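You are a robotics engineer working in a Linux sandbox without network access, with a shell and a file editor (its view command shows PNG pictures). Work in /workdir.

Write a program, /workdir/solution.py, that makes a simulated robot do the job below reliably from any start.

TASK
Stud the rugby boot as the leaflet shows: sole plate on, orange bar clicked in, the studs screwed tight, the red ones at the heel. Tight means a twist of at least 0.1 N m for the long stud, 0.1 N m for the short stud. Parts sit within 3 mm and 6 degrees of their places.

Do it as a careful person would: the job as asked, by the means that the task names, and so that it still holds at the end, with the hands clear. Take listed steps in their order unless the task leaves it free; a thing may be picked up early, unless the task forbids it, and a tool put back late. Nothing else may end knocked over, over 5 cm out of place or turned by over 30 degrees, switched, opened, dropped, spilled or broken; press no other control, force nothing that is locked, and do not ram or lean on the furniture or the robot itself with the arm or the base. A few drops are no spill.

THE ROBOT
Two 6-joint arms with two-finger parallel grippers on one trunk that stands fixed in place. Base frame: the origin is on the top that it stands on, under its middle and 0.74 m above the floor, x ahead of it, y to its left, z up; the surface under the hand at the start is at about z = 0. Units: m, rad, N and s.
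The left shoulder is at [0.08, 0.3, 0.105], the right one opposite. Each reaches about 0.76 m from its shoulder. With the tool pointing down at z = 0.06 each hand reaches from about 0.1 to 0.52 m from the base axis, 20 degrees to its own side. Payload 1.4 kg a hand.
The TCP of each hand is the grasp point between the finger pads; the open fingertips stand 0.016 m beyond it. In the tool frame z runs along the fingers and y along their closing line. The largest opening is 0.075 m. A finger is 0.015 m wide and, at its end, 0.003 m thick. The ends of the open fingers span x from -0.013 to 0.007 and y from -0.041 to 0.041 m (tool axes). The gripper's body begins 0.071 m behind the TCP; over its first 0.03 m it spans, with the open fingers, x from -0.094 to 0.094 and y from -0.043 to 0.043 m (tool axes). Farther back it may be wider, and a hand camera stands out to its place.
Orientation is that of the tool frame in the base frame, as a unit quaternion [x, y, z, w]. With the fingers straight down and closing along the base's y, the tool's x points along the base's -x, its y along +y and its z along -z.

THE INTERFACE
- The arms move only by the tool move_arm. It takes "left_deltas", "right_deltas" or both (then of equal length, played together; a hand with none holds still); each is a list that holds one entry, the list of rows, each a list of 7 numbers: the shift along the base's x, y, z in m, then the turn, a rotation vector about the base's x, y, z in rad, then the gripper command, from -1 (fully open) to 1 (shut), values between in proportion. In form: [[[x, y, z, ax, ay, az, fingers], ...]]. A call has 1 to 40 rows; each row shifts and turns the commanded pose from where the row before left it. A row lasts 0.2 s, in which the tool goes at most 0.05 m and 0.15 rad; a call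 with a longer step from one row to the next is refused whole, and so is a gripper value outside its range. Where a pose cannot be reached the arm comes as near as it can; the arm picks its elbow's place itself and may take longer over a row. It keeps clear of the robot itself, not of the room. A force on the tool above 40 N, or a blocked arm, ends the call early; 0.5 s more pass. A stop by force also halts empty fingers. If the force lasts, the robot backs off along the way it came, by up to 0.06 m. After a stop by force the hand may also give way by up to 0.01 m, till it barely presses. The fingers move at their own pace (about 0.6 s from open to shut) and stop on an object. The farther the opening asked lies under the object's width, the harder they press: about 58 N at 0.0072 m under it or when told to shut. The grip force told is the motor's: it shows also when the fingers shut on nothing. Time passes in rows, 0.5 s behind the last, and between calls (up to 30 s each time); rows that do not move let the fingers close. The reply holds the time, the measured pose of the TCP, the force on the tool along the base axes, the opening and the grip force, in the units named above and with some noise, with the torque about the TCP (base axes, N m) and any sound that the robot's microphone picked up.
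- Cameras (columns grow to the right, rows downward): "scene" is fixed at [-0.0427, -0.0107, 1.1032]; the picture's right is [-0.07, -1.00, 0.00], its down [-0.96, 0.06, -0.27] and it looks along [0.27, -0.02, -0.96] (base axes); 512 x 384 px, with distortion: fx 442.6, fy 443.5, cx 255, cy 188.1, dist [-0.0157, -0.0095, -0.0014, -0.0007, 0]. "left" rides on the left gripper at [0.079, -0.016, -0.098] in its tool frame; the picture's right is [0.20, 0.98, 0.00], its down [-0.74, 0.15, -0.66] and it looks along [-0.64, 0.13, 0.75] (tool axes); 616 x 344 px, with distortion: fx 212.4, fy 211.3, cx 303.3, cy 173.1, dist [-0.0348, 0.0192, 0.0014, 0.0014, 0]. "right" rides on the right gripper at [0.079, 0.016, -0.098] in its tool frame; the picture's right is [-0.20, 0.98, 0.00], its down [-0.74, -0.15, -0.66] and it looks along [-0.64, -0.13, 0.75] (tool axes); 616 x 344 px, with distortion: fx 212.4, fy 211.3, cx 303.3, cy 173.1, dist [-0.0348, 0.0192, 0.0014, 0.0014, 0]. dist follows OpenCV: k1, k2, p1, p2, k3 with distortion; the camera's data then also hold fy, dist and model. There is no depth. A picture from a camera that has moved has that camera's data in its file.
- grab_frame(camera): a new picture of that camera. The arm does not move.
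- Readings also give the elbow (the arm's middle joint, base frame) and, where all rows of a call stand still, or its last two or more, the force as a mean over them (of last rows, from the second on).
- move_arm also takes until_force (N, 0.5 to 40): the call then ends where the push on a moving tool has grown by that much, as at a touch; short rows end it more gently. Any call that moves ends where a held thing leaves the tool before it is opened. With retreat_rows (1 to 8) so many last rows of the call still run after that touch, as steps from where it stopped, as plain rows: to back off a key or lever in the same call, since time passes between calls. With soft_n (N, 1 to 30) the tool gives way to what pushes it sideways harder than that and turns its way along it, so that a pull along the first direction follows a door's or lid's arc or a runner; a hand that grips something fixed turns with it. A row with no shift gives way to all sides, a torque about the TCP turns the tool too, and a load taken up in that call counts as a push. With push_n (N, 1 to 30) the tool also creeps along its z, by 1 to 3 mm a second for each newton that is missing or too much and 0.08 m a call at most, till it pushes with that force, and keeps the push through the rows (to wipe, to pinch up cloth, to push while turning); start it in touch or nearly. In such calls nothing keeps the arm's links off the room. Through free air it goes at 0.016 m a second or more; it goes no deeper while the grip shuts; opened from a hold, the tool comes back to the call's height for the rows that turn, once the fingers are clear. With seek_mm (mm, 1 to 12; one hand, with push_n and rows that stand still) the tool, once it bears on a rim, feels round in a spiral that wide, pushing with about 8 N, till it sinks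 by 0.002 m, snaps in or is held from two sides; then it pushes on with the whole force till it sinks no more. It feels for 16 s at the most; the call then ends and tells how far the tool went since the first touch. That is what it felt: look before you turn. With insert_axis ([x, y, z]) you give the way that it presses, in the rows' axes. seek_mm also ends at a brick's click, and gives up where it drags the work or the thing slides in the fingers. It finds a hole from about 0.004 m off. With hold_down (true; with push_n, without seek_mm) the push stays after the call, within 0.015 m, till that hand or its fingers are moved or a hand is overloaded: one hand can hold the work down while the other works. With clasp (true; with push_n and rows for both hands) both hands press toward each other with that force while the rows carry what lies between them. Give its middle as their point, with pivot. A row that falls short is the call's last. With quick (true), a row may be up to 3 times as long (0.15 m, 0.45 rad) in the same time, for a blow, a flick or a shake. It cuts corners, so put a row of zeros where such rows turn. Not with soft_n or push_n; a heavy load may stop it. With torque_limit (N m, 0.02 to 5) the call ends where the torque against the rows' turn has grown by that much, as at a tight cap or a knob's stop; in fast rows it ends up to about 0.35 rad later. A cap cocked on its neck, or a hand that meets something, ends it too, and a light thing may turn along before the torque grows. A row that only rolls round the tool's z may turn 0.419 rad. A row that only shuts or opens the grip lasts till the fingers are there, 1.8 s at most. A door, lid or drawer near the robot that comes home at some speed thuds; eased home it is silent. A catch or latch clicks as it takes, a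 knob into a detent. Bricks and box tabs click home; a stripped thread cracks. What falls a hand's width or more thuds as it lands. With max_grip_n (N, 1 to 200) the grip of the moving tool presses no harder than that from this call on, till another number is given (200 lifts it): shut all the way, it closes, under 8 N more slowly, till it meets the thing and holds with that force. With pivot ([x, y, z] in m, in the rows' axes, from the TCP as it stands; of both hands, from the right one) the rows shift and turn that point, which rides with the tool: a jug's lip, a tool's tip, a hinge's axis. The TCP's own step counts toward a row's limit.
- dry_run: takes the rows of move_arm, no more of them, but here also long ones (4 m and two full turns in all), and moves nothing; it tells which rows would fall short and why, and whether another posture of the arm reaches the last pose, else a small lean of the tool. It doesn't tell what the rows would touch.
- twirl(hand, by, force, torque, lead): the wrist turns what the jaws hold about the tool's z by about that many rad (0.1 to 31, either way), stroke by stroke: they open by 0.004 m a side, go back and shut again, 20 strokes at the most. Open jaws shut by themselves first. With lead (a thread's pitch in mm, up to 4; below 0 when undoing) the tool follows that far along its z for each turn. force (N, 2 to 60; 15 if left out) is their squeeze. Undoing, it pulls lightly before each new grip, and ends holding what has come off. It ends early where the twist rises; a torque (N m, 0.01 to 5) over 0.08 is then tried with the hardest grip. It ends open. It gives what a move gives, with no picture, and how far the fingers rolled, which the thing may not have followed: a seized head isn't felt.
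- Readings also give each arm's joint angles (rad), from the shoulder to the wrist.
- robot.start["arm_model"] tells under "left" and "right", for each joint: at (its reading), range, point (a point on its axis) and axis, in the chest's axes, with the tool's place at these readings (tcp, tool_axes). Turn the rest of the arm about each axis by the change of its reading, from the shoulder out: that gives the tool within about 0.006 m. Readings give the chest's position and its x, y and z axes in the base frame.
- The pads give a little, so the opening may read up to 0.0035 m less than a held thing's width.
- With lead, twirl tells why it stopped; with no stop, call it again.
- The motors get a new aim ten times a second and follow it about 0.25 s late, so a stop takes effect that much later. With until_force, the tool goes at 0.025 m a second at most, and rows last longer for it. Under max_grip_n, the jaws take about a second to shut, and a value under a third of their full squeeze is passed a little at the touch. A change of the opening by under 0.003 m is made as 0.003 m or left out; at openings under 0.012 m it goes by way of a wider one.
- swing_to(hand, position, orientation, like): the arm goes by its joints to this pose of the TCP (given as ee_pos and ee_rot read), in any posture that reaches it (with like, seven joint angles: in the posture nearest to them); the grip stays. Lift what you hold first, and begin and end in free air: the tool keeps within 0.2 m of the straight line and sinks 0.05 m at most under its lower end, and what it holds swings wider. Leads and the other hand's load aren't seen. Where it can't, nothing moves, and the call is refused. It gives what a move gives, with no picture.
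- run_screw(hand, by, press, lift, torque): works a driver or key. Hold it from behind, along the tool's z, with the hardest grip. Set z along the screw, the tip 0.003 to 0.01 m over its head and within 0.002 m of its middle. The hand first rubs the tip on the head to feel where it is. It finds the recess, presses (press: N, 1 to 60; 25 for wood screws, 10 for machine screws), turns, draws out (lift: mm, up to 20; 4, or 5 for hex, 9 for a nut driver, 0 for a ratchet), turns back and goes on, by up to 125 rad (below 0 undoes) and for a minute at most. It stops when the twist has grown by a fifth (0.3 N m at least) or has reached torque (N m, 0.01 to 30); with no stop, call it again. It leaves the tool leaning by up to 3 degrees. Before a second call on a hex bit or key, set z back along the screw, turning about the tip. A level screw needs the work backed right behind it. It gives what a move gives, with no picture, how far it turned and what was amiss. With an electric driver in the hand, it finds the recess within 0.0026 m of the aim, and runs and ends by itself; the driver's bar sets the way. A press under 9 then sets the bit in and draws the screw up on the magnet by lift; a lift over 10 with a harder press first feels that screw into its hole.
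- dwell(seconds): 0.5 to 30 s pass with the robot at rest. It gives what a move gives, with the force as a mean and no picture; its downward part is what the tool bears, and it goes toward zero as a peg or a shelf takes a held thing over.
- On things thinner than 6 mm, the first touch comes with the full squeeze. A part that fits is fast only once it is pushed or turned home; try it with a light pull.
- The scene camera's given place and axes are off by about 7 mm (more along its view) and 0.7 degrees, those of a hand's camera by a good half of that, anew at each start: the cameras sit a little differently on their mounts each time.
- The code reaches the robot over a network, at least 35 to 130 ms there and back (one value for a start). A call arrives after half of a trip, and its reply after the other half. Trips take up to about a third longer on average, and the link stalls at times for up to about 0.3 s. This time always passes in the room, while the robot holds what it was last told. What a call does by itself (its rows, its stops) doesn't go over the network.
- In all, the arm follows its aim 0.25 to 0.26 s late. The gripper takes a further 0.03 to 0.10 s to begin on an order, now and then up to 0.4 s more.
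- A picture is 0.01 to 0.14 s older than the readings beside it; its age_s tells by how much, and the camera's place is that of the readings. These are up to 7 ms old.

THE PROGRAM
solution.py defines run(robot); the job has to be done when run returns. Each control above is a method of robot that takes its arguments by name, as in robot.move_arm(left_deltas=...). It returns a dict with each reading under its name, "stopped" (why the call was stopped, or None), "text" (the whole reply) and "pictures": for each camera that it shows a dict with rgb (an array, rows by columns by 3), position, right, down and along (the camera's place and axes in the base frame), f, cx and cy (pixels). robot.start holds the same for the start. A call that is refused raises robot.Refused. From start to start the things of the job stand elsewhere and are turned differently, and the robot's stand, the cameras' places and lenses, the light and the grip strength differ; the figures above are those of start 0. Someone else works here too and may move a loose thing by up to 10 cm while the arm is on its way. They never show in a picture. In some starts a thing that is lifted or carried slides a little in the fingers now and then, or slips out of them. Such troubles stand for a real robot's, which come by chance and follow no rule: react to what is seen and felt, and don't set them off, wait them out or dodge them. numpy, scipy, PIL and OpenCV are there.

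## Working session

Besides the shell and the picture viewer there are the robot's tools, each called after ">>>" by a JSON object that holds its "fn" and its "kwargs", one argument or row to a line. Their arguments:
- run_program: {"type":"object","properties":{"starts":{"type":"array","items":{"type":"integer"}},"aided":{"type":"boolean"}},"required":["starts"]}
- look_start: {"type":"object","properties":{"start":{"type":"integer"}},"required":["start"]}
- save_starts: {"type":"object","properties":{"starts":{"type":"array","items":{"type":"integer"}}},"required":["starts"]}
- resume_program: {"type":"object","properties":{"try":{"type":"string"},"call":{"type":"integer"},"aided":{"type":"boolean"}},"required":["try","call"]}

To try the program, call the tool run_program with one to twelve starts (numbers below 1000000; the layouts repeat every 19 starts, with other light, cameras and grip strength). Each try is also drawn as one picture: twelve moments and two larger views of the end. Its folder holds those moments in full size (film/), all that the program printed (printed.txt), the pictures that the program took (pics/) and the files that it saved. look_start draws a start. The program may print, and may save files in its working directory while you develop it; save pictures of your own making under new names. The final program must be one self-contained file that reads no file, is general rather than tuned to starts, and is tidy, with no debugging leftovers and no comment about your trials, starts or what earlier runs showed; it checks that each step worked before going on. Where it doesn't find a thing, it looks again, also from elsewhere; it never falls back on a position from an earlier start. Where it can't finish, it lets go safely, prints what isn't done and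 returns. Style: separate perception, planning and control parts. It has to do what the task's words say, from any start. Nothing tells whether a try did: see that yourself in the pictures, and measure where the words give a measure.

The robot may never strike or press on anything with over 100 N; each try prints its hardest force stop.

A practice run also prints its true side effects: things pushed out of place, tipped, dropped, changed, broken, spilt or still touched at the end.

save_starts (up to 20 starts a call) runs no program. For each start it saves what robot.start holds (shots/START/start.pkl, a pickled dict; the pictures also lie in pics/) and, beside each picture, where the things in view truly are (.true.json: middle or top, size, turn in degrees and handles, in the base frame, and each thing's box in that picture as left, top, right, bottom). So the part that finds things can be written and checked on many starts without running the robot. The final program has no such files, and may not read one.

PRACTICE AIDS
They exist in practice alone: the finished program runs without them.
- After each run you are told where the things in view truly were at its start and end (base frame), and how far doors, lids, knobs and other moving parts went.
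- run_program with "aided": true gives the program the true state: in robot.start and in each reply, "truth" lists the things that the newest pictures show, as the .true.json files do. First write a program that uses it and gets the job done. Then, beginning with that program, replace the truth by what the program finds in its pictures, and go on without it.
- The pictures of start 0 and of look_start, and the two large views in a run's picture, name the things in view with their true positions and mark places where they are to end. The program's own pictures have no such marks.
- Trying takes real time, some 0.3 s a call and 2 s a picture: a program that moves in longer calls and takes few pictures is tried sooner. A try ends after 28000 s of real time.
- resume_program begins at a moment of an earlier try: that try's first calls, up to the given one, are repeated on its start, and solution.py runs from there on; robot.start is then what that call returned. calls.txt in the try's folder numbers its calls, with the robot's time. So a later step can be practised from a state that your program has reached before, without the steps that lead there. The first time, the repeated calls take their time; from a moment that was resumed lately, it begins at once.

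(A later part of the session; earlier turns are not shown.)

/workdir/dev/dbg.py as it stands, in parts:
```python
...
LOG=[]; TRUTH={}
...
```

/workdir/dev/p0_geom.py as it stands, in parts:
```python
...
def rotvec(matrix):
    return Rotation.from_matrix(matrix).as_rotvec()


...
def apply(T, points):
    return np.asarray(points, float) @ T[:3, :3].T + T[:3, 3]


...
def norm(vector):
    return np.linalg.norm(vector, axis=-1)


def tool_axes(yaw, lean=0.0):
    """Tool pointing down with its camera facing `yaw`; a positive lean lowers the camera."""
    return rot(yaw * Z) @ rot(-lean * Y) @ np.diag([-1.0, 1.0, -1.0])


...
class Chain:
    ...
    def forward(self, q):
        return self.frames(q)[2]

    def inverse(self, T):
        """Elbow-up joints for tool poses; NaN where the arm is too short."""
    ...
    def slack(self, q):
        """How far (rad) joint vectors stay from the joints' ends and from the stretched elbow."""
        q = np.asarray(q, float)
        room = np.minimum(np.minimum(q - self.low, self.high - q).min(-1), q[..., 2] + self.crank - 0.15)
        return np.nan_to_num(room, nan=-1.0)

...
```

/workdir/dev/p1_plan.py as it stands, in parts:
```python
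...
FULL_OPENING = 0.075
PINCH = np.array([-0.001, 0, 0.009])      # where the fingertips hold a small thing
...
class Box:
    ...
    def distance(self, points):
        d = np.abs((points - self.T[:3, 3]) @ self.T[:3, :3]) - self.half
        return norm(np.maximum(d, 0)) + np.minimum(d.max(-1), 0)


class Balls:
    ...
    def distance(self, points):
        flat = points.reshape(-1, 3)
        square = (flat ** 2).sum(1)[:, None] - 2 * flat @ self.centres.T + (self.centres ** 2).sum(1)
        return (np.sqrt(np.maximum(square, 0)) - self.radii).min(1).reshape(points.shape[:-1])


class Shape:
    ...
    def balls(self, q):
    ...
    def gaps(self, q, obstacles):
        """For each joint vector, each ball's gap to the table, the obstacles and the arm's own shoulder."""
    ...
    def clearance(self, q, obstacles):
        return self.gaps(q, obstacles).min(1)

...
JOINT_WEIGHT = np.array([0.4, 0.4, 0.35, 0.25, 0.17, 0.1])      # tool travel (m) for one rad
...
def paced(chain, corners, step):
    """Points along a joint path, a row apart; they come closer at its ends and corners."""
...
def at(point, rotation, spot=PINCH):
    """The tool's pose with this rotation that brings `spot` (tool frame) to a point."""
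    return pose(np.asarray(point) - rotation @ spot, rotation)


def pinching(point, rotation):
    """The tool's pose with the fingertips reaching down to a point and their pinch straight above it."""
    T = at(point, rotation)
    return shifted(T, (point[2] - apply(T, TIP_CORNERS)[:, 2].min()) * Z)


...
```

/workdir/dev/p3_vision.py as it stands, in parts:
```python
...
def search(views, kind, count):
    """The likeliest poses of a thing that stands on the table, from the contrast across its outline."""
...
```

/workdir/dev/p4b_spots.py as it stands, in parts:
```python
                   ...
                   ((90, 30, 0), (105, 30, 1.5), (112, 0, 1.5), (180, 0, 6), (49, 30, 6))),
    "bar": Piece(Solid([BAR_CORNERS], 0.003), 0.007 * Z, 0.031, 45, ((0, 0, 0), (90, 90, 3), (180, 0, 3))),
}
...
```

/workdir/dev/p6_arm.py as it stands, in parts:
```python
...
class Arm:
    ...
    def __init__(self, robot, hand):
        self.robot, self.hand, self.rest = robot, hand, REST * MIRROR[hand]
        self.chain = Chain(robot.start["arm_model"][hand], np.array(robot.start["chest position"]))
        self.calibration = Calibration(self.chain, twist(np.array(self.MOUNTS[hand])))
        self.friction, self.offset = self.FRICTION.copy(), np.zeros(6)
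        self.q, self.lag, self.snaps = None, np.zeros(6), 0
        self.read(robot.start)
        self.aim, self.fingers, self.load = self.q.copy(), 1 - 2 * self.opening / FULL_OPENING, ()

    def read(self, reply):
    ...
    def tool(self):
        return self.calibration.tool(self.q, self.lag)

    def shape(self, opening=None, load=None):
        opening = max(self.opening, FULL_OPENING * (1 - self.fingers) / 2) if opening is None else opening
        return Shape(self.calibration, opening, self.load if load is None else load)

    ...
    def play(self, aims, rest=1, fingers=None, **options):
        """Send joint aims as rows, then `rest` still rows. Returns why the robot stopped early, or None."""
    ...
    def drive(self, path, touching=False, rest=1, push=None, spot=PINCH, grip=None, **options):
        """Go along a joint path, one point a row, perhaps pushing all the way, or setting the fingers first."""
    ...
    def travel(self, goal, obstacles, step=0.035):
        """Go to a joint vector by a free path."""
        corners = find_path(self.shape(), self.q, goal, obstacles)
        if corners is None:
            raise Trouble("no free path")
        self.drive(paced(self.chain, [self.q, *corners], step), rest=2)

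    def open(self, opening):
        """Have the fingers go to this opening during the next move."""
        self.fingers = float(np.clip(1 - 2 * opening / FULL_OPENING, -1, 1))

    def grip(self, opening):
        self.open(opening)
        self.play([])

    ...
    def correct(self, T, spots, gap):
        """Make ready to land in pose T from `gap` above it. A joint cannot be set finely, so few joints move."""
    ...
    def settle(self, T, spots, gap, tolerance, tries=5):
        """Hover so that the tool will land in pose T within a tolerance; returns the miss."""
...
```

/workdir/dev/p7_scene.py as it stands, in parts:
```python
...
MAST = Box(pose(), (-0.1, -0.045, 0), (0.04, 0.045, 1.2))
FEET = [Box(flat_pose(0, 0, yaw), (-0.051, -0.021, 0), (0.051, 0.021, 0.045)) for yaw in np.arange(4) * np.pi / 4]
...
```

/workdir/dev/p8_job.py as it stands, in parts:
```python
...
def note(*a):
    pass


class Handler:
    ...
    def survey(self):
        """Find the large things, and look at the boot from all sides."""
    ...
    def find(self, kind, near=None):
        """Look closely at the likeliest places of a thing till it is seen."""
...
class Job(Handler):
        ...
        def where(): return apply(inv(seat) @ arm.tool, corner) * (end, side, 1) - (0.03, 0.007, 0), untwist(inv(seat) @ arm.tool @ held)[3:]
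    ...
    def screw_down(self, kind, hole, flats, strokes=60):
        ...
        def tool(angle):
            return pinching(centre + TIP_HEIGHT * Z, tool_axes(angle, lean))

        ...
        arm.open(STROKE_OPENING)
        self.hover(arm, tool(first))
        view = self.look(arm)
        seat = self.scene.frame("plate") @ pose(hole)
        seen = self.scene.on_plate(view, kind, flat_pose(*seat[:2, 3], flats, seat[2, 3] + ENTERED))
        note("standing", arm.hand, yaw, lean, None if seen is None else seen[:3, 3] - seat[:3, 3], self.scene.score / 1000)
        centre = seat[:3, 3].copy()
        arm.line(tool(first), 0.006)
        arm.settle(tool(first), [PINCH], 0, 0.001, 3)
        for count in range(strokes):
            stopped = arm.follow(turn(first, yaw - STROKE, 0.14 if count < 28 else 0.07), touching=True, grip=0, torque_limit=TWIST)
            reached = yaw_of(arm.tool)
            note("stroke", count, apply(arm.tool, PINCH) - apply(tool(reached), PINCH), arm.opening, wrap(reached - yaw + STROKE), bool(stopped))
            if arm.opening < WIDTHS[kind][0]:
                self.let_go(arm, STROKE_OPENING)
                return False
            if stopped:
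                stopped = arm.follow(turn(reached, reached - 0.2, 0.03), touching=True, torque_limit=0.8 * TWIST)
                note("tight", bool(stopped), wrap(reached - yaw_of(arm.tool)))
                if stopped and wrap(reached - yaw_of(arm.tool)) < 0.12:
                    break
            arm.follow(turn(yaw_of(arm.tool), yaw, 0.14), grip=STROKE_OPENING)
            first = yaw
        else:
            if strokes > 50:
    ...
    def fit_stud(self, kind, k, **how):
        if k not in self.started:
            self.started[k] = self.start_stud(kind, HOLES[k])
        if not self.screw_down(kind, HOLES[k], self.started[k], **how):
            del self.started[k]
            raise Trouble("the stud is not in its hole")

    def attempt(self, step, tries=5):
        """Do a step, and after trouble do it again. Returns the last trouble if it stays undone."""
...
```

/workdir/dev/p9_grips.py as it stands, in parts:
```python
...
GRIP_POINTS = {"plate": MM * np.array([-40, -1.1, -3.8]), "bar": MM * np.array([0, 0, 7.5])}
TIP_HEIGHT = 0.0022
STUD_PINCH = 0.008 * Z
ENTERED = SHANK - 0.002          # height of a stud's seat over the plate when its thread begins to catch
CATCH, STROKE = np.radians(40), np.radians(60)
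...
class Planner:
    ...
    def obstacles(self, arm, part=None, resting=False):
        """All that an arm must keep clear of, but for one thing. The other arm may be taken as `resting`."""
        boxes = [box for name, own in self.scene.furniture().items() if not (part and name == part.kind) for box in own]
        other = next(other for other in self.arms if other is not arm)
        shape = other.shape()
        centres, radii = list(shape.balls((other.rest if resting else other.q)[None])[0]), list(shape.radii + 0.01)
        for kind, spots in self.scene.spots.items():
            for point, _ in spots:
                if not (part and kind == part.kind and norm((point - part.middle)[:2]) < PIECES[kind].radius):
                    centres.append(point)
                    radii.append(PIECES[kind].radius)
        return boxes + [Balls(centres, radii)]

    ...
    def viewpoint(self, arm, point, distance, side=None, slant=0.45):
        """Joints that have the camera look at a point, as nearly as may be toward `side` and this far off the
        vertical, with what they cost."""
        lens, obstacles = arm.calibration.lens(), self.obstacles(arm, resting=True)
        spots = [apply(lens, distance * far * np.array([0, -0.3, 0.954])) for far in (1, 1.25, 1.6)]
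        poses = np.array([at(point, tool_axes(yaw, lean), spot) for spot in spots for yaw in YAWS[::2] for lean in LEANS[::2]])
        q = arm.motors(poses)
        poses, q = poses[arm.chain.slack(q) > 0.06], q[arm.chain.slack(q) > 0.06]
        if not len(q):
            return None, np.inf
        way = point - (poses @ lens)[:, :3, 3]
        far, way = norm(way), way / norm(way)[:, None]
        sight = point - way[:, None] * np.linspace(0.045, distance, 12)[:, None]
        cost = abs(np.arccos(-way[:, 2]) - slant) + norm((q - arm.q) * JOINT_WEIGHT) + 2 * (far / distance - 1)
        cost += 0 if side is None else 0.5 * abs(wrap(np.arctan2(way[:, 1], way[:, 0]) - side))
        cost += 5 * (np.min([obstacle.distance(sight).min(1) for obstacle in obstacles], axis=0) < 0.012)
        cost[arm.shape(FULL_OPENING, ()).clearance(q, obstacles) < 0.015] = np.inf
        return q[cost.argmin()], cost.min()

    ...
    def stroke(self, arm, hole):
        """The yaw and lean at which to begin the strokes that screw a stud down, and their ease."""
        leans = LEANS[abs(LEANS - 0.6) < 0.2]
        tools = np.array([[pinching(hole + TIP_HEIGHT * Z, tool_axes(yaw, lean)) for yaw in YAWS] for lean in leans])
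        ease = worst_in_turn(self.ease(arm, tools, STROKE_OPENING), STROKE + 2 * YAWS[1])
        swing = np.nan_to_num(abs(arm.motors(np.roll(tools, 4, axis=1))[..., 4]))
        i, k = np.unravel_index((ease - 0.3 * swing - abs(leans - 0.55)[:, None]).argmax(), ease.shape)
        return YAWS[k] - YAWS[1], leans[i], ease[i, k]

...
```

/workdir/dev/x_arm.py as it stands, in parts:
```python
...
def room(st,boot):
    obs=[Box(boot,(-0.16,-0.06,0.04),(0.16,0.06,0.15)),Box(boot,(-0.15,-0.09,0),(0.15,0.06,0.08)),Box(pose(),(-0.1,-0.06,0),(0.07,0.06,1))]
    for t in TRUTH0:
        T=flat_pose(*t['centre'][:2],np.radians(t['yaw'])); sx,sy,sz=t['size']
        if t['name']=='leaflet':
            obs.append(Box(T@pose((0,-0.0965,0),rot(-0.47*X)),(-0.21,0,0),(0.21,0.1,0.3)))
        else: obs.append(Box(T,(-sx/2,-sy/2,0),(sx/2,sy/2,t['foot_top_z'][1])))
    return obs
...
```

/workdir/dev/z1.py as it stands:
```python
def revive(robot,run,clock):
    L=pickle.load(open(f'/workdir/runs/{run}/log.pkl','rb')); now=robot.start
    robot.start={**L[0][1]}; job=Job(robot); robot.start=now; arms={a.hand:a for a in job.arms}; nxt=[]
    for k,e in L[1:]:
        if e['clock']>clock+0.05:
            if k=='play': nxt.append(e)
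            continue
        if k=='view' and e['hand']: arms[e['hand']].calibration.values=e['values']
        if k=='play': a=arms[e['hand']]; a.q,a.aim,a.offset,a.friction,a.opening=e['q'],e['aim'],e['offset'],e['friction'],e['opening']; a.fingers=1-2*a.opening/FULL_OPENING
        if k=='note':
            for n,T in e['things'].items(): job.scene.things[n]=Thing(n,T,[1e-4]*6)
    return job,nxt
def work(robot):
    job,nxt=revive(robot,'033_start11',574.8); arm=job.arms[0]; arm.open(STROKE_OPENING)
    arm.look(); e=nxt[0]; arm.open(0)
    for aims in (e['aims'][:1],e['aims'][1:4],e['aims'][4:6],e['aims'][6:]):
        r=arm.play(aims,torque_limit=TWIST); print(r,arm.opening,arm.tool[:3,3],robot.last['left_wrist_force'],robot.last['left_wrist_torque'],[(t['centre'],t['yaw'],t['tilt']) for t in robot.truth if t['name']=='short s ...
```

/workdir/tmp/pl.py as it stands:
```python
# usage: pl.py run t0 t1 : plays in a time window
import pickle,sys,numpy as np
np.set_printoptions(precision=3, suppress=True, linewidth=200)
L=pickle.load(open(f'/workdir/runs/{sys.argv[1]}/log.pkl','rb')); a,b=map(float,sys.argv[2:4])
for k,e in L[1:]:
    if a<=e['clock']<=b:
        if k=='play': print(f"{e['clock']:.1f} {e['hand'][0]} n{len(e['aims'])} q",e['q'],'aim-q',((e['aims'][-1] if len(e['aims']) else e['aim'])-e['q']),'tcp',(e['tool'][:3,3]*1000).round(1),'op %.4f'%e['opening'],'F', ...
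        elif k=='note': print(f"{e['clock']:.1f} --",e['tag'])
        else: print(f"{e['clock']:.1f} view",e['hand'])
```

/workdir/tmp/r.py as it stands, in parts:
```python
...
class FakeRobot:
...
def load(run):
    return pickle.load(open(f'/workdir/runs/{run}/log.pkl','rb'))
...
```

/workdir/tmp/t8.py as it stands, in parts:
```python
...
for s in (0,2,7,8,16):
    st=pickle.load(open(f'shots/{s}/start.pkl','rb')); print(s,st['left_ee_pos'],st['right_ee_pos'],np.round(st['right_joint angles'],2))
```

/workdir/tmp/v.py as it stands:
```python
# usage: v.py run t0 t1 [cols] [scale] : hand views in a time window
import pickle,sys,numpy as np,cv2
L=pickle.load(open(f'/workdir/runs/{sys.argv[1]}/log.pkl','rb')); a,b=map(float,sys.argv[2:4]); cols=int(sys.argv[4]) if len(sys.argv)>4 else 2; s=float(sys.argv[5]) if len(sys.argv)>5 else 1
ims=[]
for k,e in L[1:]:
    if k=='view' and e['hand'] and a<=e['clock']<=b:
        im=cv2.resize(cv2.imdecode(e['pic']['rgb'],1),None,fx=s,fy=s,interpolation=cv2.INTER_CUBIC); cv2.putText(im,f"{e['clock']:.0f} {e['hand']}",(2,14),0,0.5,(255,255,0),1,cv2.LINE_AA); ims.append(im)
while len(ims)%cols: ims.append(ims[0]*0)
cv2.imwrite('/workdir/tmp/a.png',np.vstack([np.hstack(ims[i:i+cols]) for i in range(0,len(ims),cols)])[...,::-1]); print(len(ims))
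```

```bash
cd /workdir && cat > dev/z2.py <<'EOF'
import re
def rows_of(arm,path):
    rows,last=[],arm.chain.forward(arm.aim)
    for T in arm.chain.forward(path):
        rows.append([*map(float,np.r_[T[:3,3]-last[:3,3],rotvec(T[:3,:3]@last[:3,:3].T)]),float(arm.fingers)]); last=T
    return rows
def work(robot):
    job=Job(robot)
    for arm in job.arms:
        arm.open(0.075); lifted=np.minimum(arm.q,[9,-0.25,9,9,9,9]); arm.drive(paced(arm.chain,[arm.q,lifted,arm.rest],0.035))
    L,R=job.arms; arm=R; out=[]
    for op in (0.075,0.032):
        arm.grip(op); q=[0.812,-0.478,2.595,1.192,-0.367,1.129]
        path=arm.aim+(np.array(q)-arm.aim)*np.linspace(0,1,21)[1:,None]**0.5
        print(op,robot.dry_run(right_deltas=[rows_of(arm,path)])['text'][:300])
    rng=np.random.default_rng(int(robot.start['right_ee_pos'][2]*1e5)); sh=arm.shape(0.032,()); obs=[MAST,*FEET]
    while len(out)<900:
        P=np.array([at((rng.uniform(0.03,0.26),rng.uniform(-0.48,0.12),rng.uniform(0.008,0.06)),tool_axes(rng.uniform(0,6.283),rng.uniform(-0.6,0.9))) for _ in range(300)])
        Q=arm.chain.inverse(P); Q=Q[arm.chain.slack(Q)>0.03]
        for q in Q:
            b=sh.balls(q[None])[0]; g=sh.clearance(q,obs)[0]
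            if (b[:,2]-sh.radii).min()<0 or not -0.04<g<0.004: continue
            # come from a free pose nearby
            c=q+rng.normal(size=(200,6))*[0.15,0.1,0.15,0.15,0.15,0.1]; c=c[arm.chain.slack(c)>0.03]; c=c[sh.clearance(c,obs)>0.022]
            if not len(c): continue
            c=c[norm((c-q)*JOINT_WEIGHT).argmin()]
            lead=arm.aim+(c-arm.aim)*np.linspace(0,1,15)[1:,None]
            if sh.clearance(lead,obs).min()<0.015: continue
            path=np.vstack([lead,c+(q-c)*np.linspace(0,1,27)[1:,None]])
            try: t=robot.dry_run(right_deltas=[rows_of(arm,path)])['text']
            except robot.Refused as e: continue
            m=re.search(r'\(row (\d+):',t); out.append((path,int(m.group(1))-1 if m else None,t[t.find('(row'):][:120]))
    pickle.dump(out,open('probe.pkl','wb'))
EOF
./mk dev/z2.py
```

```text
(no output)
```

>>> {"fn": "run_program", "kwargs": {
  "starts": [1],
  "aided": true
}}

```text
start 1: the program ran to its end; ended at 103 s after 909 calls; force stops 0; side effects: none; picture: runs/037_start1/film.png
truly, at the start (base frame, m): sole plate middle [0.278, 0.266, 0.015], turned -19.0 degrees; torsion bar middle [0.206, 0.14, 0.007], turned 169.0 degrees; long stud middle [0.354, -0.204, 0.022], turned -77.0 degrees; long stud middle [0.179, -0.407, 0.009], turned -18.0 degrees; short stud middle [0.114, -0.123, 0.009], turned 41.0 degrees; short stud middle [0.199, -0.309, 0.009], turned 114.0 degrees; short stud middle [0.365, -0.255, 0.02], turned -77.0 degrees; short stud middle [0.397, -0.384, 0.009], turned -26.0 degrees; stud holder middle [0.339, -0.261, 0.008], turned -77.0 degrees; sole plate rest middle [0.279, 0.269, 0.006], turned -19.0 degrees; leaflet middle [0.631, 0.027, 0.133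], turned -78.0 degrees
truly, at the end (base frame, m): sole plate middle [0.278, 0.266, 0.015], turned -19.0 degrees; torsion bar middle [0.206, 0.14, 0.007], turned 169.0 degrees; long stud middle [0.354, -0.204, 0.022], turned -77.0 degrees; long stud middle [0.179, -0.407, 0.009], turned -18.0 degrees; short stud middle [0.114, -0.123, 0.009], turned 41.0 degrees; short stud middle [0.199, -0.309, 0.009], turned 114.0 degrees; short stud middle [0.365, -0.255, 0.02], turned -77.0 degrees; short stud middle [0.397, -0.384, 0.009], turned -26.0 degrees; stud holder middle [0.339, -0.261, 0.008], turned -77.0 degrees; sole plate rest middle [0.279, 0.269, 0.006], turned -19.0 degrees
0.075 right hand would fall short: row 18, 19, 20 (row 18: the arm would meet the robot's body; short by 0.003 m and 0.035 rad; no clear posture reaches the last pose from here; it does with the tool turned by [-0.087, 0.227, -0.105] rad about the base axes)
0.032 every row is in reach
```

```bash
cd /workdir && cat > tmp/pr.py <<'EOF'
exec(open('/workdir/tmp/r.py').read())
import collections
L=load('037_start1'); job=Job(FakeRobot(L[0][1])); arm=job.arms[1]; arm.calibration.values=0*arm.calibration.values
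out=pickle.load(open('/workdir/runs/037_start1/probe.pkl','rb'))
print(collections.Counter((t.split(':')[1].split(';')[0] if r is not None else None) for p,r,t in out))
sh=arm.shape(0.032,()); obs=[MAST,*FEET]
rows=[]
for p,r,t in out:
    if r is not None and r<15: continue
    q=p[-1] if r is None else p[r]
    g=sh.gaps(q,obs)[0]; b=sh.balls(q[None])[0]; g2=np.where(abs(g-(b[:,2]-sh.radii))<1e-9,1,g); k=g2.argmin()
    d=[o.distance(b[k][None])[0]-sh.radii[k] for o in obs]; o=int(np.argmin(d)) if min(d)<g2[k]+1e-6 else -1
    part='finger' if k<28 else 'camera' if k<31 else 'body' if k<43 else 'tube' if k<47 else 'arm'
    ob='mast' if o==0 else 'self' if o<0 else 'mastfoot' if o<5 else 'foot'
    rows.append((part,ob,r is not None,g2[k]))
for key in sorted(set(r[:2] for r in rows)):
    a=np.array([r[3] for r in rows if r[:2]==key and r[2]])*1000; b=np.array([r[3] for r in rows if r[:2]==key and not r[2]])*1000
    print(key,'stop',len(a),np.percentile(a,[0,10,50,90,100]).round(0) if len(a) else '','| free',len(b),np.percentile(b,[0,10,50]).round(0) if len(b) else '')
EOF
python tmp/pr.py
```

```text
Counter({None: 565, " the arm would meet the robot's body": 337, ' the arm would meet the other arm': 1})
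('arm', 'foot') stop 0  | free 55 [44. 50. 58.]
('arm', 'mast') stop 9 [-42. -35. -18.  -3.  -3.] | free 84 [-39. -28. -11.]
('arm', 'self') stop 0  | free 1 [18. 18. 18.]
('body', 'foot') stop 1 [2. 2. 2. 2. 2.] | free 7 [-5. -5. -1.]
('body', 'mast') stop 25 [-35. -29. -23. -10.   1.] | free 55 [-38. -25. -11.]
('body', 'mastfoot') stop 1 [-8. -8. -8. -8. -8.] | free 2 [21. 22. 25.]
('body', 'self') stop 107 [-19. -12.  -7.  -3.   5.] | free 86 [-29. -19.  -5.]
('camera', 'foot') stop 3 [-5. -5. -3. -2. -2.] | free 14 [-18.  -4.   3.]
('camera', 'mast') stop 11 [-42. -40. -30. -11. -11.] | free 64 [-38. -29.  -9.]
('camera', 'mastfoot') stop 1 [-5. -5. -5. -5. -5.] | free 1 [-1. -1. -1.]
('camera', 'self') stop 95 [-25. -15.  -7.  -2.   2.] | free 85 [-32. -17.  -5.]
('finger', 'foot') stop 75 [-15.  -7.  -1.   2.   6.] | free 78 [-28. -16.  -5.]
('finger', 'mast') stop 5 [-39. -28.  -6.  -5.  -4.] | free 14 [-28. -27.  -7.]
('finger', 'mastfoot') stop 0  | free 1 [0. 0. 0.]
('finger', 'self') stop 4 [-8. -7. -3. -1. -1.] | free 7 [-36. -32. -16.]
('tube', 'mast') stop 1 [-20. -20. -20. -20. -20.] | free 11 [-36. -28. -17.]
```

```bash
cd /workdir && python - <<'EOF'
exec(open('/workdir/tmp/r.py').read())
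L=load('033_start5'); job=Job(FakeRobot(L[0][1])); l,r=job.arms
for a in job.arms: a.calibration.values=0*a.calibration.values
r.q=np.array([-0.702,-0.51,1.499,1.293,-0.009,0.007]); print(r.chain.base)
sh=l.shape(0.04,())
for k,e in L[1:]:
  if k=='play' and e['hand']=='left' and 400<e['clock']<475 and (e['stopped'] or abs(e['clock']-407.3)<.2):
    for q in (e['q'],e['aims'][-1]):
        b=sh.balls(q[None])[0]; p=b-r.chain.base*(1,1,0); p[:,2]-=p[:,2].clip(0,0.105); g=norm(p)-0.066-sh.radii; k=g.argmin()
        so=r.shape(); B=Balls(so.balls(r.q[None])[0],so.radii); g2=B.distance(b)-sh.radii
        print(e['clock'],e['stopped'] and e['stopped'][:60],'pillar',g[k].round(4),k,b[k],'arm',g2.min().round(4),g2.argmin())
out=pickle.load(open('/workdir/runs/037_start1/probe.pkl','rb'))
EOF
```

```text
[ 0.0602 -0.2999  0.1051]
407.3 None pillar -0.0023 23 [ 0.1158 -0.253   0.1259] arm 0.0076 28
407.3 None pillar -0.0088 23 [ 0.1133 -0.2573  0.1175] arm 0.0075 28
410.4 stopped in row 5 (left hand): the arm was blocked (arm near  pillar -0.0041 40 [ 0.1129 -0.244   0.1176] arm 0.0233 40
410.4 stopped in row 5 (left hand): the arm was blocked (arm near  pillar -0.0095 40 [ 0.1117 -0.2488  0.101 ] arm 0.0278 40
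441.4 the arm does not reach there pillar 0.0068 23 [ 0.1233 -0.2466  0.1243] arm 0.0104 28
441.4 the arm does not reach there pillar -0.007 23 [ 0.1148 -0.2557  0.1151] arm 0.0081 28
472.1 the arm does not reach there pillar 0.0049 23 [ 0.1207 -0.2473  0.1261] arm 0.0139 28
472.1 the arm does not reach there pillar -0.0078 23 [ 0.1141 -0.2562  0.1155] arm 0.0101 40
```

```bash
cd /workdir
python - <<'EOF'
import re
def sub(f,a,b):
    s=open(f).read(); assert s.count(a)==1,(f,a,s.count(a)); open(f,'w').write(s.replace(a,b))
sub('dev/p6_arm.py',"""        self.aim, self.fingers, self.load = self.q.copy(), 1 - 2 * self.opening / FULL_OPENING, ()
""","""        self.aim, self.load = self.q.copy(), ()
        self.open(self.opening)
""")
sub('dev/p6_arm.py','''        """Go to a joint vector by a free path."""
''','''        """Go to a joint vector by a free path. Fingers that are to narrow do so first, to need less room."""
        if not len(self.load) and self.opening > FULL_OPENING * (1 - self.fingers) / 2 + 0.01:
            self.play([])
''')
sub('dev/p9_grips.py',"""        centres, radii = list(shape.balls((other.rest if resting else other.q)[None])[0]), list(shape.radii + 0.01)
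""","""        centres = [*shape.balls((other.rest if resting else other.q)[None])[0], *(other.chain.base - np.outer([0, 0.04], Z))]
        radii = [*(shape.radii + 0.01), 0.07, 0.07]
""")
sub('dev/p9_grips.py',"""        poses, q = poses[arm.chain.slack(q) > 0.06], q[arm.chain.slack(q) > 0.06]
""","""        easy = (arm.chain.slack(q) > 0.06) & (abs(q[:, 0]) < 1.9)
        poses, q = poses[easy], q[easy]
""")
sub('dev/p9_grips.py',"""TIP_HEIGHT = 0.0022
""","""TIP_HEIGHT = 0.0022
STROKE_HEIGHT = 0.005          # fingertips that touched the plate would be wedged by the stud that they screw down
""")
sub('dev/p9_grips.py',"pinching(hole + TIP_HEIGHT * Z, tool_axes(yaw, lean))","pinching(hole + STROKE_HEIGHT * Z, tool_axes(yaw, lean))")
sub('dev/p8_job.py',"return pinching(centre + TIP_HEIGHT * Z, tool_axes(angle, lean))","return pinching(centre + STROKE_HEIGHT * Z, tool_axes(angle, lean))")
sub('dev/p8_job.py',"""        arm.settle(tool(first), [PINCH], 0, 0.001, 3)
        for count in range(strokes):
""","""        for count in range(strokes):
            for _ in range(3):
                miss = apply(arm.tool, PINCH) - apply(tool(first), PINCH)
                note("ready", count, miss)
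                if norm(miss[:2]) < (0.003 if count else 0.0015) and abs(miss[2]) < 0.002:
                    break
                arm.correct(tool(first), [PINCH], 0)
""")
sub('dev/p4b_spots.py',"((0, 0, 0), (90, 90, 3), (180, 0, 3))","((0, 0, 0), (90, 90, 8), (180, 0, 12))")
EOF
cat > dev/y4.py <<'EOF'
def work(robot):
    job=Job(robot); robot.tag='survey'; job.survey()
    if job.attempt(job.fit_plate,2): return
    job.attempt(job.fit_bar,3)
    for k in range(6):
        job.attempt(lambda: job.fit_stud('long' if k<2 else 'short',k,strokes=3),2)
        pickle.dump(LOG,open('log.pkl','wb'))
EOF
./mk dev/y4.py
```

```text
(no output)
```

>>> {"fn": "run_program", "kwargs": {
  "starts": [6,7,13,15,16,17,18,19,22,29],
  "aided": true
}}

```text
start 6: the program ran to its end; ended at 689 s after 357 calls; force stops 0; side effects: none; picture: runs/038_start6/film.png
truly, at the start (base frame, m): sole plate middle [0.347, 0.271, 0.015], turned 0.0 degrees; torsion bar middle [0.291, 0.182, 0.007], turned -26.0 degrees; long stud middle [0.347, -0.228, 0.022], turned -90.0 degrees; long stud middle [0.146, -0.289, 0.009], turned -117.0 degrees; short stud middle [0.248, -0.106, 0.009], turned -77.0 degrees; short stud middle [0.439, -0.242, 0.009], turned 122.0 degrees; short stud middle [0.473, -0.424, 0.009], turned -108.0 degrees; sole plate rest middle [0.347, 0.274, 0.006], turned 0.0 degrees; stud holder middle [0.32, -0.28, 0.008], turned -90.0 degrees; leaflet middle [0.717, -0.013, 0.133], turned -84.0 degrees
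truly, at the end (base frame, m): sole plate middle [0.367, 0.0, 0.14], turned -90.0 degrees; torsion bar middle [0.369, 0.037, 0.145], turned -90.0 degrees; long stud middle [0.348, 0.105, 0.154], turned 151.0 degrees; long stud middle [0.391, 0.105, 0.154], turned -29.0 degrees; short stud middle [0.388, -0.097, 0.152], turned 31.0 degrees; short stud middle [0.397, -0.037, 0.152], turned 41.0 degrees; short stud middle [0.338, -0.097, 0.152], turned 31.0 degrees; short stud middle [0.337, -0.037, 0.152], turned 41.0 degrees; stud holder middle [0.319, -0.281, 0.008], turned -90.0 degrees; sole plate rest middle [0.347, 0.274, 0.006], turned 0.0 degrees; leaflet middle [0.717, -0.013, 0.133], turned -84.0 degrees

start 7: the program ran to its end; ended at 150 s after 66 calls; force stops 0; side effects: none; picture: runs/038_start7/film.png
truly, at the start (base frame, m): sole plate middle [0.512, 0.452, 0.015], turned -15.0 degrees; torsion bar middle [0.382, 0.372, 0.007], turned 158.0 degrees; long stud middle [0.168, -0.101, 0.009], turned 126.0 degrees; short stud middle [0.221, 0.143, 0.009], turned 73.0 degrees; short stud middle [0.167, 0.106, 0.009], turned -176.0 degrees; short stud middle [0.259, -0.049, 0.009], turned -148.0 degrees; short stud middle [0.156, -0.221, 0.009], turned -43.0 degrees; sole plate rest middle [0.513, 0.456, 0.006], turned -15.0 degrees; leaflet middle [0.551, -0.039, 0.133], turned -138.0 degrees; stud holder middle [0.169, 0.0, 0.008], turned -135.0 degrees
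truly, at the end (base frame, m): sole plate middle [0.488, 0.476, 0.007], turned -76.0 degrees; torsion bar middle [0.382, 0.372, 0.007], turned 158.0 degrees; long stud middle [0.168, -0.101, 0.009], turned 126.0 degrees; short stud middle [0.221, 0.143, 0.009], turned 73.0 degrees; short stud middle [0.167, 0.106, 0.009], turned -176.0 degrees; short stud middle [0.259, -0.049, 0.009], turned -148.0 degrees; short stud middle [0.156, -0.221, 0.009], turned -43.0 degrees; sole plate rest middle [0.514, 0.456, 0.006], turned -15.0 degrees

start 13: the program ran to its end; ended at 780 s after 396 calls; force stops 0; side effects: none; picture: runs/038_start13/film.png
truly, at the start (base frame, m): sole plate middle [0.471, 0.344, 0.015], turned 13.0 degrees; torsion bar middle [0.429, 0.222, 0.007], turned 162.0 degrees; long stud middle [0.421, -0.171, 0.009], turned 179.0 degrees; long stud middle [0.21, -0.265, 0.009], turned 72.0 degrees; short stud middle [0.248, -0.104, 0.009], turned -170.0 degrees; short stud middle [0.409, -0.274, 0.009], turned 143.0 degrees; short stud middle [0.413, -0.381, 0.009], turned -174.0 degrees; stud holder middle [0.32, -0.28, 0.008], turned -90.0 degrees; sole plate rest middle [0.471, 0.347, 0.006], turned 13.0 degrees; leaflet middle [0.602, -0.118, 0.133], turned -77.0 degrees
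truly, at the end (base frame, m): sole plate middle [0.367, 0.0, 0.14], turned -90.0 degrees; torsion bar middle [0.369, 0.037, 0.145], turned 91.0 degrees; long stud middle [0.391, 0.105, 0.154], turned 30.0 degrees; long stud middle [0.348, 0.105, 0.154], turned 51.0 degrees; short stud middle [0.397, -0.037, 0.152], turned 20.0 degrees; short stud middle [0.337, -0.037, 0.152], turned 40.0 degrees; short stud middle [0.388, -0.097, 0.152], turned 30.0 degrees; short stud middle [0.338, -0.097, 0.152], turned -20.0 degrees; stud holder middle [0.32, -0.28, 0.008], turned -90.0 degrees; leaflet middle [0.602, -0.118, 0.133], turned -77.0 degrees; sole plate rest middle [0.471, 0.347, 0.006], turned 13.0 degrees

start 15: the program ran to its end; ended at 852 s after 441 calls; force stops 0; side effects: none; picture: runs/038_start15/film.png
truly, at the start (base frame, m): sole plate middle [0.464, 0.459, 0.015], turned -4.0 degrees; torsion bar middle [0.221, 0.155, 0.007], turned 23.0 degrees; long stud middle [0.438, -0.046, 0.009], turned -55.0 degrees; long stud middle [0.186, -0.234, 0.009], turned -147.0 degrees; short stud middle [0.352, -0.077, 0.009], turned 123.0 degrees; short stud middle [0.3, -0.104, 0.009], turned 105.0 degrees; short stud middle [0.327, -0.212, 0.02], turned -74.0 degrees; short stud middle [0.341, -0.262, 0.02], turned -74.0 degrees; stud holder middle [0.301, -0.22, 0.008], turned -74.0 degrees; sole plate rest middle [0.464, 0.463, 0.006], turned -4.0 degrees; leaflet middle [0.718, 0.034, 0.133], turned -86.0 degrees
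truly, at the end (base frame, m): sole plate middle [0.366, 0.1, 0.14], turned -90.0 degrees; torsion bar middle [0.369, 0.137, 0.145], turned -90.0 degrees; long stud middle [0.391, 0.205, 0.154], turned -10.0 degrees; long stud middle [0.348, 0.205, 0.154], turned 41.0 degrees; short stud middle [0.397, 0.063, 0.152], turned -29.0 degrees; short stud middle [0.337, 0.063, 0.152], turned 51.0 degrees; short stud middle [0.388, 0.003, 0.152], turned -140.0 degrees; short stud middle [0.338, 0.003, 0.152], turned -130.0 degrees; stud holder middle [0.301, -0.22, 0.008], turned -74.0 degrees; leaflet middle [0.718, 0.034, 0.133], turned -86.0 degrees; sole plate rest middle [0.464, 0.463, 0.006], turned -4.0 degrees

start 16: the program ran to its end; ended at 797 s after 412 calls; force stops 0; side effects: none; picture: runs/038_start16/film.png
truly, at the start (base frame, m): sole plate middle [0.389, 0.276, 0.015], turned -19.0 degrees; torsion bar middle [0.192, -0.034, 0.007], turned -91.0 degrees; long stud middle [0.461, -0.176, 0.009], turned 25.0 degrees; long stud middle [0.155, -0.373, 0.009], turned -63.0 degrees; short stud middle [0.191, -0.146, 0.009], turned 12.0 degrees; short stud middle [0.256, -0.294, 0.01], turned 124.0 degrees; short stud middle [0.524, -0.318, 0.009], turned -65.0 degrees; short stud middle [0.343, -0.457, 0.009], turned 55.0 degrees; sole plate rest middle [0.39, 0.279, 0.006], turned -19.0 degrees; stud holder middle [0.32, -0.33, 0.008], turned -90.0 degrees; leaflet middle [0.649, -0.064, 0.133], turned -97.0 degrees
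truly, at the end (base frame, m): sole plate middle [0.367, -0.05, 0.14], turned -90.0 degrees; torsion bar middle [0.369, -0.013, 0.145], turned -89.0 degrees; long stud middle [0.391, 0.055, 0.154], turned -29.0 degrees; long stud middle [0.348, 0.055, 0.154], turned 50.0 degrees; short stud middle [0.388, -0.147, 0.152], turned 30.0 degrees; short stud middle [0.397, -0.087, 0.152], turned 31.0 degrees; short stud middle [0.338, -0.147, 0.152], turned 31.0 degrees; short stud middle [0.337, -0.087, 0.152], turned 41.0 degrees; stud holder middle [0.321, -0.331, 0.008], turned -91.0 degrees; leaflet middle [0.649, -0.064, 0.133], turned -97.0 degrees; sole plate rest middle [0.39, 0.279, 0.006], turned -19.0 degrees

start 17: the program ran to its end; ended at 835 s after 428 calls; force stops 0; side effects: none; picture: runs/038_start17/film.png
truly, at the start (base frame, m): sole plate middle [0.264, 0.414, 0.015], turned 14.0 degrees; torsion bar middle [0.076, 0.125, 0.007], turned -89.0 degrees; long stud middle [0.405, -0.099, 0.009], turned 89.0 degrees; long stud middle [0.13, -0.255, 0.009], turned -43.0 degrees; short stud middle [0.209, -0.097, 0.009], turned 50.0 degrees; short stud middle [0.309, -0.136, 0.009], turned -7.0 degrees; short stud middle [0.303, -0.272, 0.02], turned -90.0 degrees; short stud middle [0.303, -0.324, 0.02], turned -90.0 degrees; stud holder middle [0.275, -0.272, 0.008], turned -90.0 degrees; sole plate rest middle [0.263, 0.417, 0.006], turned 14.0 degrees; leaflet middle [0.604, 0.053, 0.133], turned -83.0 degrees
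truly, at the end (base frame, m): sole plate middle [0.316, 0.05, 0.14], turned -90.0 degrees; torsion bar middle [0.319, 0.087, 0.145], turned -90.0 degrees; long stud middle [0.341, 0.155, 0.154], turned -29.0 degrees; long stud middle [0.298, 0.155, 0.154], turned 60.0 degrees; short stud middle [0.338, -0.047, 0.152], turned 40.0 degrees; short stud middle [0.287, 0.013, 0.152], turned 50.0 degrees; short stud middle [0.303, -0.272, 0.02], turned -90.0 degrees; short stud middle [0.347, 0.013, 0.152], turned -139.0 degrees; sole plate rest middle [0.263, 0.417, 0.006], turned 14.0 degrees; stud holder middle [0.276, -0.272, 0.008], turned -90.0 degrees

start 18: the program ran to its end; ended at 732 s after 367 calls; force stops 0; side effects: none; picture: runs/038_start18/film.png
truly, at the start (base frame, m): sole plate middle [0.409, 0.369, 0.015], turned 5.0 degrees; torsion bar middle [0.33, 0.194, 0.007], turned -168.0 degrees; long stud middle [0.473, -0.185, 0.009], turned 47.0 degrees; long stud middle [0.339, -0.424, 0.009], turned 53.0 degrees; short stud middle [0.293, -0.228, 0.02], turned -90.0 degrees; short stud middle [0.089, -0.13, 0.009], turned -49.0 degrees; short stud middle [0.448, -0.316, 0.009], turned 58.0 degrees; short stud middle [0.44, -0.256, 0.009], turned -156.0 degrees; sole plate rest middle [0.409, 0.372, 0.006], turned 5.0 degrees; stud holder middle [0.32, -0.28, 0.008], turned -90.0 degrees; leaflet middle [0.644, -0.059, 0.133], turned -101.0 degrees
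truly, at the end (base frame, m): sole plate middle [0.367, 0.0, 0.14], turned -90.0 degrees; torsion bar middle [0.369, 0.037, 0.145], turned -90.0 degrees; long stud middle [0.348, 0.105, 0.154], turned 51.0 degrees; long stud middle [0.391, 0.105, 0.154], turned 52.0 degrees; short stud middle [0.388, -0.097, 0.152], turned 151.0 degrees; short stud middle [0.089, -0.13, 0.009], turned -49.0 degrees; short stud middle [0.337, -0.037, 0.152], turned 41.0 degrees; short stud middle [0.397, -0.037, 0.152], turned 31.0 degrees; stud holder middle [0.319, -0.28, 0.008], turned -90.0 degrees; sole plate rest middle [0.409, 0.372, 0.006], turned 5.0 degrees

start 19: the program ran to its end; ended at 756 s after 402 calls; force stops 0; side effects: none; picture: runs/038_start19/film.png
truly, at the start (base frame, m): sole plate middle [0.509, 0.336, 0.015], turned -9.0 degrees; torsion bar middle [0.256, 0.108, 0.007], turned 61.0 degrees; long stud middle [0.43, -0.173, 0.009], turned 2.0 degrees; long stud middle [0.293, -0.332, 0.022], turned -90.0 degrees; short stud middle [0.152, -0.091, 0.009], turned -133.0 degrees; short stud middle [0.154, -0.168, 0.009], turned -71.0 degrees; short stud middle [0.428, -0.287, 0.009], turned 61.0 degrees; short stud middle [0.482, -0.372, 0.009], turned -43.0 degrees; stud holder middle [0.32, -0.28, 0.008], turned -90.0 degrees; sole plate rest middle [0.51, 0.34, 0.006], turned -9.0 degrees; leaflet middle [0.616, -0.069, 0.133], turned -104.0 degrees
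truly, at the end (base frame, m): sole plate middle [0.367, 0.0, 0.14], turned -90.0 degrees; torsion bar middle [0.369, 0.037, 0.145], turned 89.0 degrees; long stud middle [0.391, 0.105, 0.154], turned -29.0 degrees; long stud middle [0.348, 0.105, 0.154], turned 120.0 degrees; short stud middle [0.388, -0.097, 0.152], turned 31.0 degrees; short stud middle [0.338, -0.097, 0.152], turned 40.0 degrees; short stud middle [0.397, -0.037, 0.152], turned 40.0 degrees; short stud middle [0.337, -0.037, 0.152], turned -10.0 degrees; stud holder middle [0.319, -0.28, 0.008], turned -91.0 degrees; leaflet middle [0.616, -0.069, 0.133], turned -104.0 degrees; sole plate rest middle [0.51, 0.34, 0.006], turned -9.0 degrees

start 22: the program ran to its end; ended at 717 s after 380 calls; force stops 0; side effects: none; picture: runs/038_start22/film.png
truly, at the start (base frame, m): sole plate middle [0.325, 0.363, 0.015], turned -4.0 degrees; torsion bar middle [0.275, 0.244, 0.007], turned 114.0 degrees; long stud middle [0.41, -0.227, 0.022], turned -98.0 degrees; long stud middle [0.223, -0.198, 0.009], turned 78.0 degrees; short stud middle [0.117, 0.033, 0.009], turned -153.0 degrees; short stud middle [0.224, -0.136, 0.009], turned -124.0 degrees; short stud middle [0.402, -0.279, 0.02], turned -98.0 degrees; short stud middle [0.394, -0.33, 0.02], turned -98.0 degrees; stud holder middle [0.375, -0.275, 0.008], turned -98.0 degrees; sole plate rest middle [0.325, 0.366, 0.006], turned -4.0 degrees; leaflet middle [0.674, 0.044, 0.133], turned -93.0 degrees
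truly, at the end (base frame, m): sole plate middle [0.366, 0.05, 0.14], turned -90.0 degrees; torsion bar middle [0.369, 0.087, 0.145], turned 91.0 degrees; long stud middle [0.348, 0.155, 0.154], turned 161.0 degrees; long stud middle [0.391, 0.155, 0.154], turned -20.0 degrees; short stud middle [0.397, 0.013, 0.152], turned -39.0 degrees; short stud middle [0.338, -0.047, 0.152], turned -11.0 degrees; short stud middle [0.337, 0.013, 0.152], turned 170.0 degrees; short stud middle [0.388, -0.047, 0.152], turned -141.0 degrees; stud holder middle [0.376, -0.274, 0.008], turned -99.0 degrees; sole plate rest middle [0.325, 0.366, 0.006], turned -4.0 degrees; leaflet middle [0.674, 0.044, 0.133], turned -93.0 degrees

start 29: the program ran to its end; ended at 760 s after 415 calls; force stops 0; side effects: none; picture: runs/038_start29/film.png
truly, at the start (base frame, m): sole plate middle [0.418, 0.365, 0.015], turned 28.0 degrees; torsion bar middle [0.189, 0.168, 0.007], turned -121.0 degrees; long stud middle [0.252, -0.069, 0.009], turned 122.0 degrees; long stud middle [0.415, -0.436, 0.009], turned 85.0 degrees; short stud middle [0.156, -0.198, 0.009], turned -120.0 degrees; short stud middle [0.347, -0.28, 0.02], turned -90.0 degrees; short stud middle [0.494, -0.345, 0.009], turned 71.0 degrees; sole plate rest middle [0.417, 0.368, 0.006], turned 28.0 degrees; stud holder middle [0.32, -0.28, 0.008], turned -90.0 degrees; leaflet middle [0.651, -0.037, 0.133], turned -78.0 degrees
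truly, at the end (base frame, m): sole plate middle [0.367, 0.0, 0.14], turned -90.0 degrees; torsion bar middle [0.369, 0.037, 0.145], turned -89.0 degrees; long stud middle [0.348, 0.105, 0.154], turned 50.0 degrees; long stud middle [0.391, 0.105, 0.154], turned 51.0 degrees; short stud middle [0.397, -0.037, 0.152], turned 30.0 degrees; short stud middle [0.337, -0.037, 0.152], turned 41.0 degrees; short stud middle [0.388, -0.097, 0.152], turned 90.0 degrees; short stud middle [0.338, -0.097, 0.152], turned 30.0 degrees; stud holder middle [0.319, -0.28, 0.008], turned -90.0 degrees; leaflet middle [0.651, -0.037, 0.133], turned -78.0 degrees; sole plate rest middle [0.417, 0.368, 0.006], turned 28.0 degrees
```

```bash
cd /workdir && python tmp/n.py 038_start7 | cut -c1-200; python tmp/n.py 038_start6,038_start13,038_start15,038_start16,038_start17,038_start18,038_start19,038_start22,038_start29 trouble worse gone over | cut -c1-220; for s in 6 13 15 16 17 18 19 22 29; do echo -n "$s: "; python tmp/n.py 038_start$s not | grep -c "not there"; done
```

```text
== 038_start7
91 plan: plate[510, 455, 17] y-15 t0 s0 L m0.52 10>10 ST [456, 507]  || [512, 452, 15] y-15 t0
101 at part: plate[510, 455, 17] y-15 t0 s0 1.1 [-0.1,0.2,0.2]  || [512, 452, 15] y-15 t0
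102 gripped: 44.2  || [512, 453, 15] y-13 t0
115 plan: plate[467, 467, 14] y-74 t5 s0 L m0.65 30>26  || [468, 468, 12] y-74 t5
129 at part: plate[467, 467, 14] y-74 t5 s0 0.9 [0.6,0.4,0.3]  || [468, 468, 12] y-74 t5
130 gripped: 13.3  || [483, 475, 13] y-74 t3
134 trouble: the fingers missed the sole plate  || [488, 476, 7] y-76 t0
143 plan: plate[488, 474, 9] y-76 t0 s0 L m-0.01 20>20 ST [151, 407]  || [488, 476, 7] y-76 t0
143 trouble: there is no way to grip the sole plate  || [488, 476, 7] y-76 t0
== 038_start6
== 038_start13
219 gone: long[234, 1, 8] y-139 t100 s33  || [220, 56, 9] y146 t100
== 038_start15
== 038_start16
== 038_start17
417 trouble: the arm does not reach there  || [130, -255, 9] y-43 t100
827 trouble: there is no place to look from  || [303, -272, 20] y-90 t0
835 trouble: there is no place to look from  || [303, -272, 20] y-90 t0
== 038_start18
208 trouble: no free path  || [369, 37, 145] y-90 t0
722 trouble: there is no place to look from  || [388, -97, 152] y151 t0
732 trouble: there is no place to look from  || [388, -97, 152] y151 t0
== 038_start19
== 038_start22
== 038_start29
6: 1
13: 0
15: 0
16: 0
17: 1
18: 5
19: 0
22: 0
29: 0
```

```bash
cd /workdir && python tmp/pl.py 038_start7 104 136 | cut -c1-210; python tmp/v.py 038_start7 108 145 2 1
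```

```text
104.0 l n5 q [ 0.364  0.674  1.14   1.161 -0.087 -0.611] aim-q [-0.    -0.014 -0.025  0.007 -0.004  0.003] tcp [463.5 462.8  63. ] op 0.0442 F [-3. -1. -4.]  
107.1 l n10 q [ 0.45   0.705  1.07   1.363 -0.152 -1.752] aim-q [ 0.009  0.014 -0.013  0.006 -0.018 -0.01 ] tcp [456.1 505.   67.6] op 0.0442 F [-2. -2. -2.]  
108.5 l n3 q [ 0.457  0.709  1.208  1.22  -0.157 -1.758] aim-q [ 0.006  0.009 -0.006  0.002 -0.014 -0.008] tcp [454.7 506.6  30.9] op 0.0442 F [4. 0. 3.]  
109.6 l n1 q [ 0.45   0.706  1.211  1.215 -0.149 -1.756] aim-q [-0.003 -0.015  0.011 -0.018  0.009 -0.001] tcp [455.1 507.3  31.2] op 0.0439 F [8. 6. 3.]  
110.7 l n0 q [ 0.45   0.706  1.22   1.201 -0.147 -1.756] aim-q [-0.003 -0.015  0.002 -0.004  0.007 -0.001] tcp [455.8 508.1  28.9] op 0.0700 F [7. 4. 2.]  
112.5 l n5 q [ 0.452  0.701  1.08   1.353 -0.149 -1.756] aim-q [-0.002 -0.016 -0.02   0.011  0.001  0.001] tcp [455.  507.6  66.1] op 0.0700 F [-2. -2. -3.]  
112.5 view left
115.3 l n7 q [ 0.513  0.538  1.033  1.431 -0.232 -1.192] aim-q [ 0.004 -0.022 -0.017  0.011 -0.01   0.011] tcp [420.2 498.5 142.8] op 0.0751 F [ 1.  1. -3.]  
115.3 view left
115.3 -- plan
119.8 l n15 q [-0.382  0.279  1.203  1.368  0.408  1.133] aim-q [-0.008 -0.021  0.003 -0.005  0.017  0.013] tcp [420.1 188.  196.2] op 0.0751 F [ 6. -1.  3.]  
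119.8 view left
124.6 l n17 q [0.367 0.624 1.193 1.206 0.55  1.475] aim-q [ 0.007  0.021  0.004 -0.003  0.01   0.01 ] tcp [458.3 499.3  75.8] op 0.0700 F [ 1. -0.  2.]  
124.6 view left
126.6 l n4 q [0.371 0.646 1.302 1.094 0.544 1.473] aim-q [ 0.008  0.017  0.011 -0.015 -0.012 -0.006] tcp [455.9 499.4  39.5] op 0.0700 F [-2. -1.  2.]  
127.7 l n1 q [0.368 0.648 1.302 1.082 0.544 1.475] aim-q [ 0.002  0.02  -0.004 -0.008  0.     0.   ] tcp [458.5 500.4  38.8] op 0.0700 F [-6. -1.  1.]  
129.2 l n3 q [0.372 0.649 1.337 1.047 0.544 1.473] aim-q [ 0.006  0.022  0.004 -0.003 -0.    -0.006] tcp [456.9 500.5  29.9] op 0.0700 F [ 1. -1.  3.]  
129.2 -- at part
130.4 l n0 q [0.372 0.648 1.335 1.045 0.546 1.471] aim-q [ 0.006  0.022  0.005 -0.001 -0.002 -0.004] tcp [457.6 500.9  30.4] op 0.0133 F [ 0. -1.  4.]  
130.4 -- gripped
131.8 l n0 q [0.372 0.649 1.335 1.045 0.546 1.471] aim-q [ 0.006  0.021  0.005 -0.001 -0.002 -0.004] tcp [457.5 501.   30.1] op 0.0704 F [-1. -1.  2.]  
133.5 l n4 q [0.372 0.634 1.21  1.194 0.546 1.473] aim-q [ 0.    -0.023 -0.022  0.01   0.     0.   ] tcp [456.2 500.3  66.5] op 0.0704 F [-0.  0. -4.]  
133.5 -- trouble
134.6 l n0 q [0.37  0.634 1.209 1.196 0.546 1.473] aim-q [ 0.002 -0.023 -0.022  0.009 -0.     0.   ] tcp [455.8 500.2  66.6] op 0.0751 F [ 2. -0. -3.]  
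6
```

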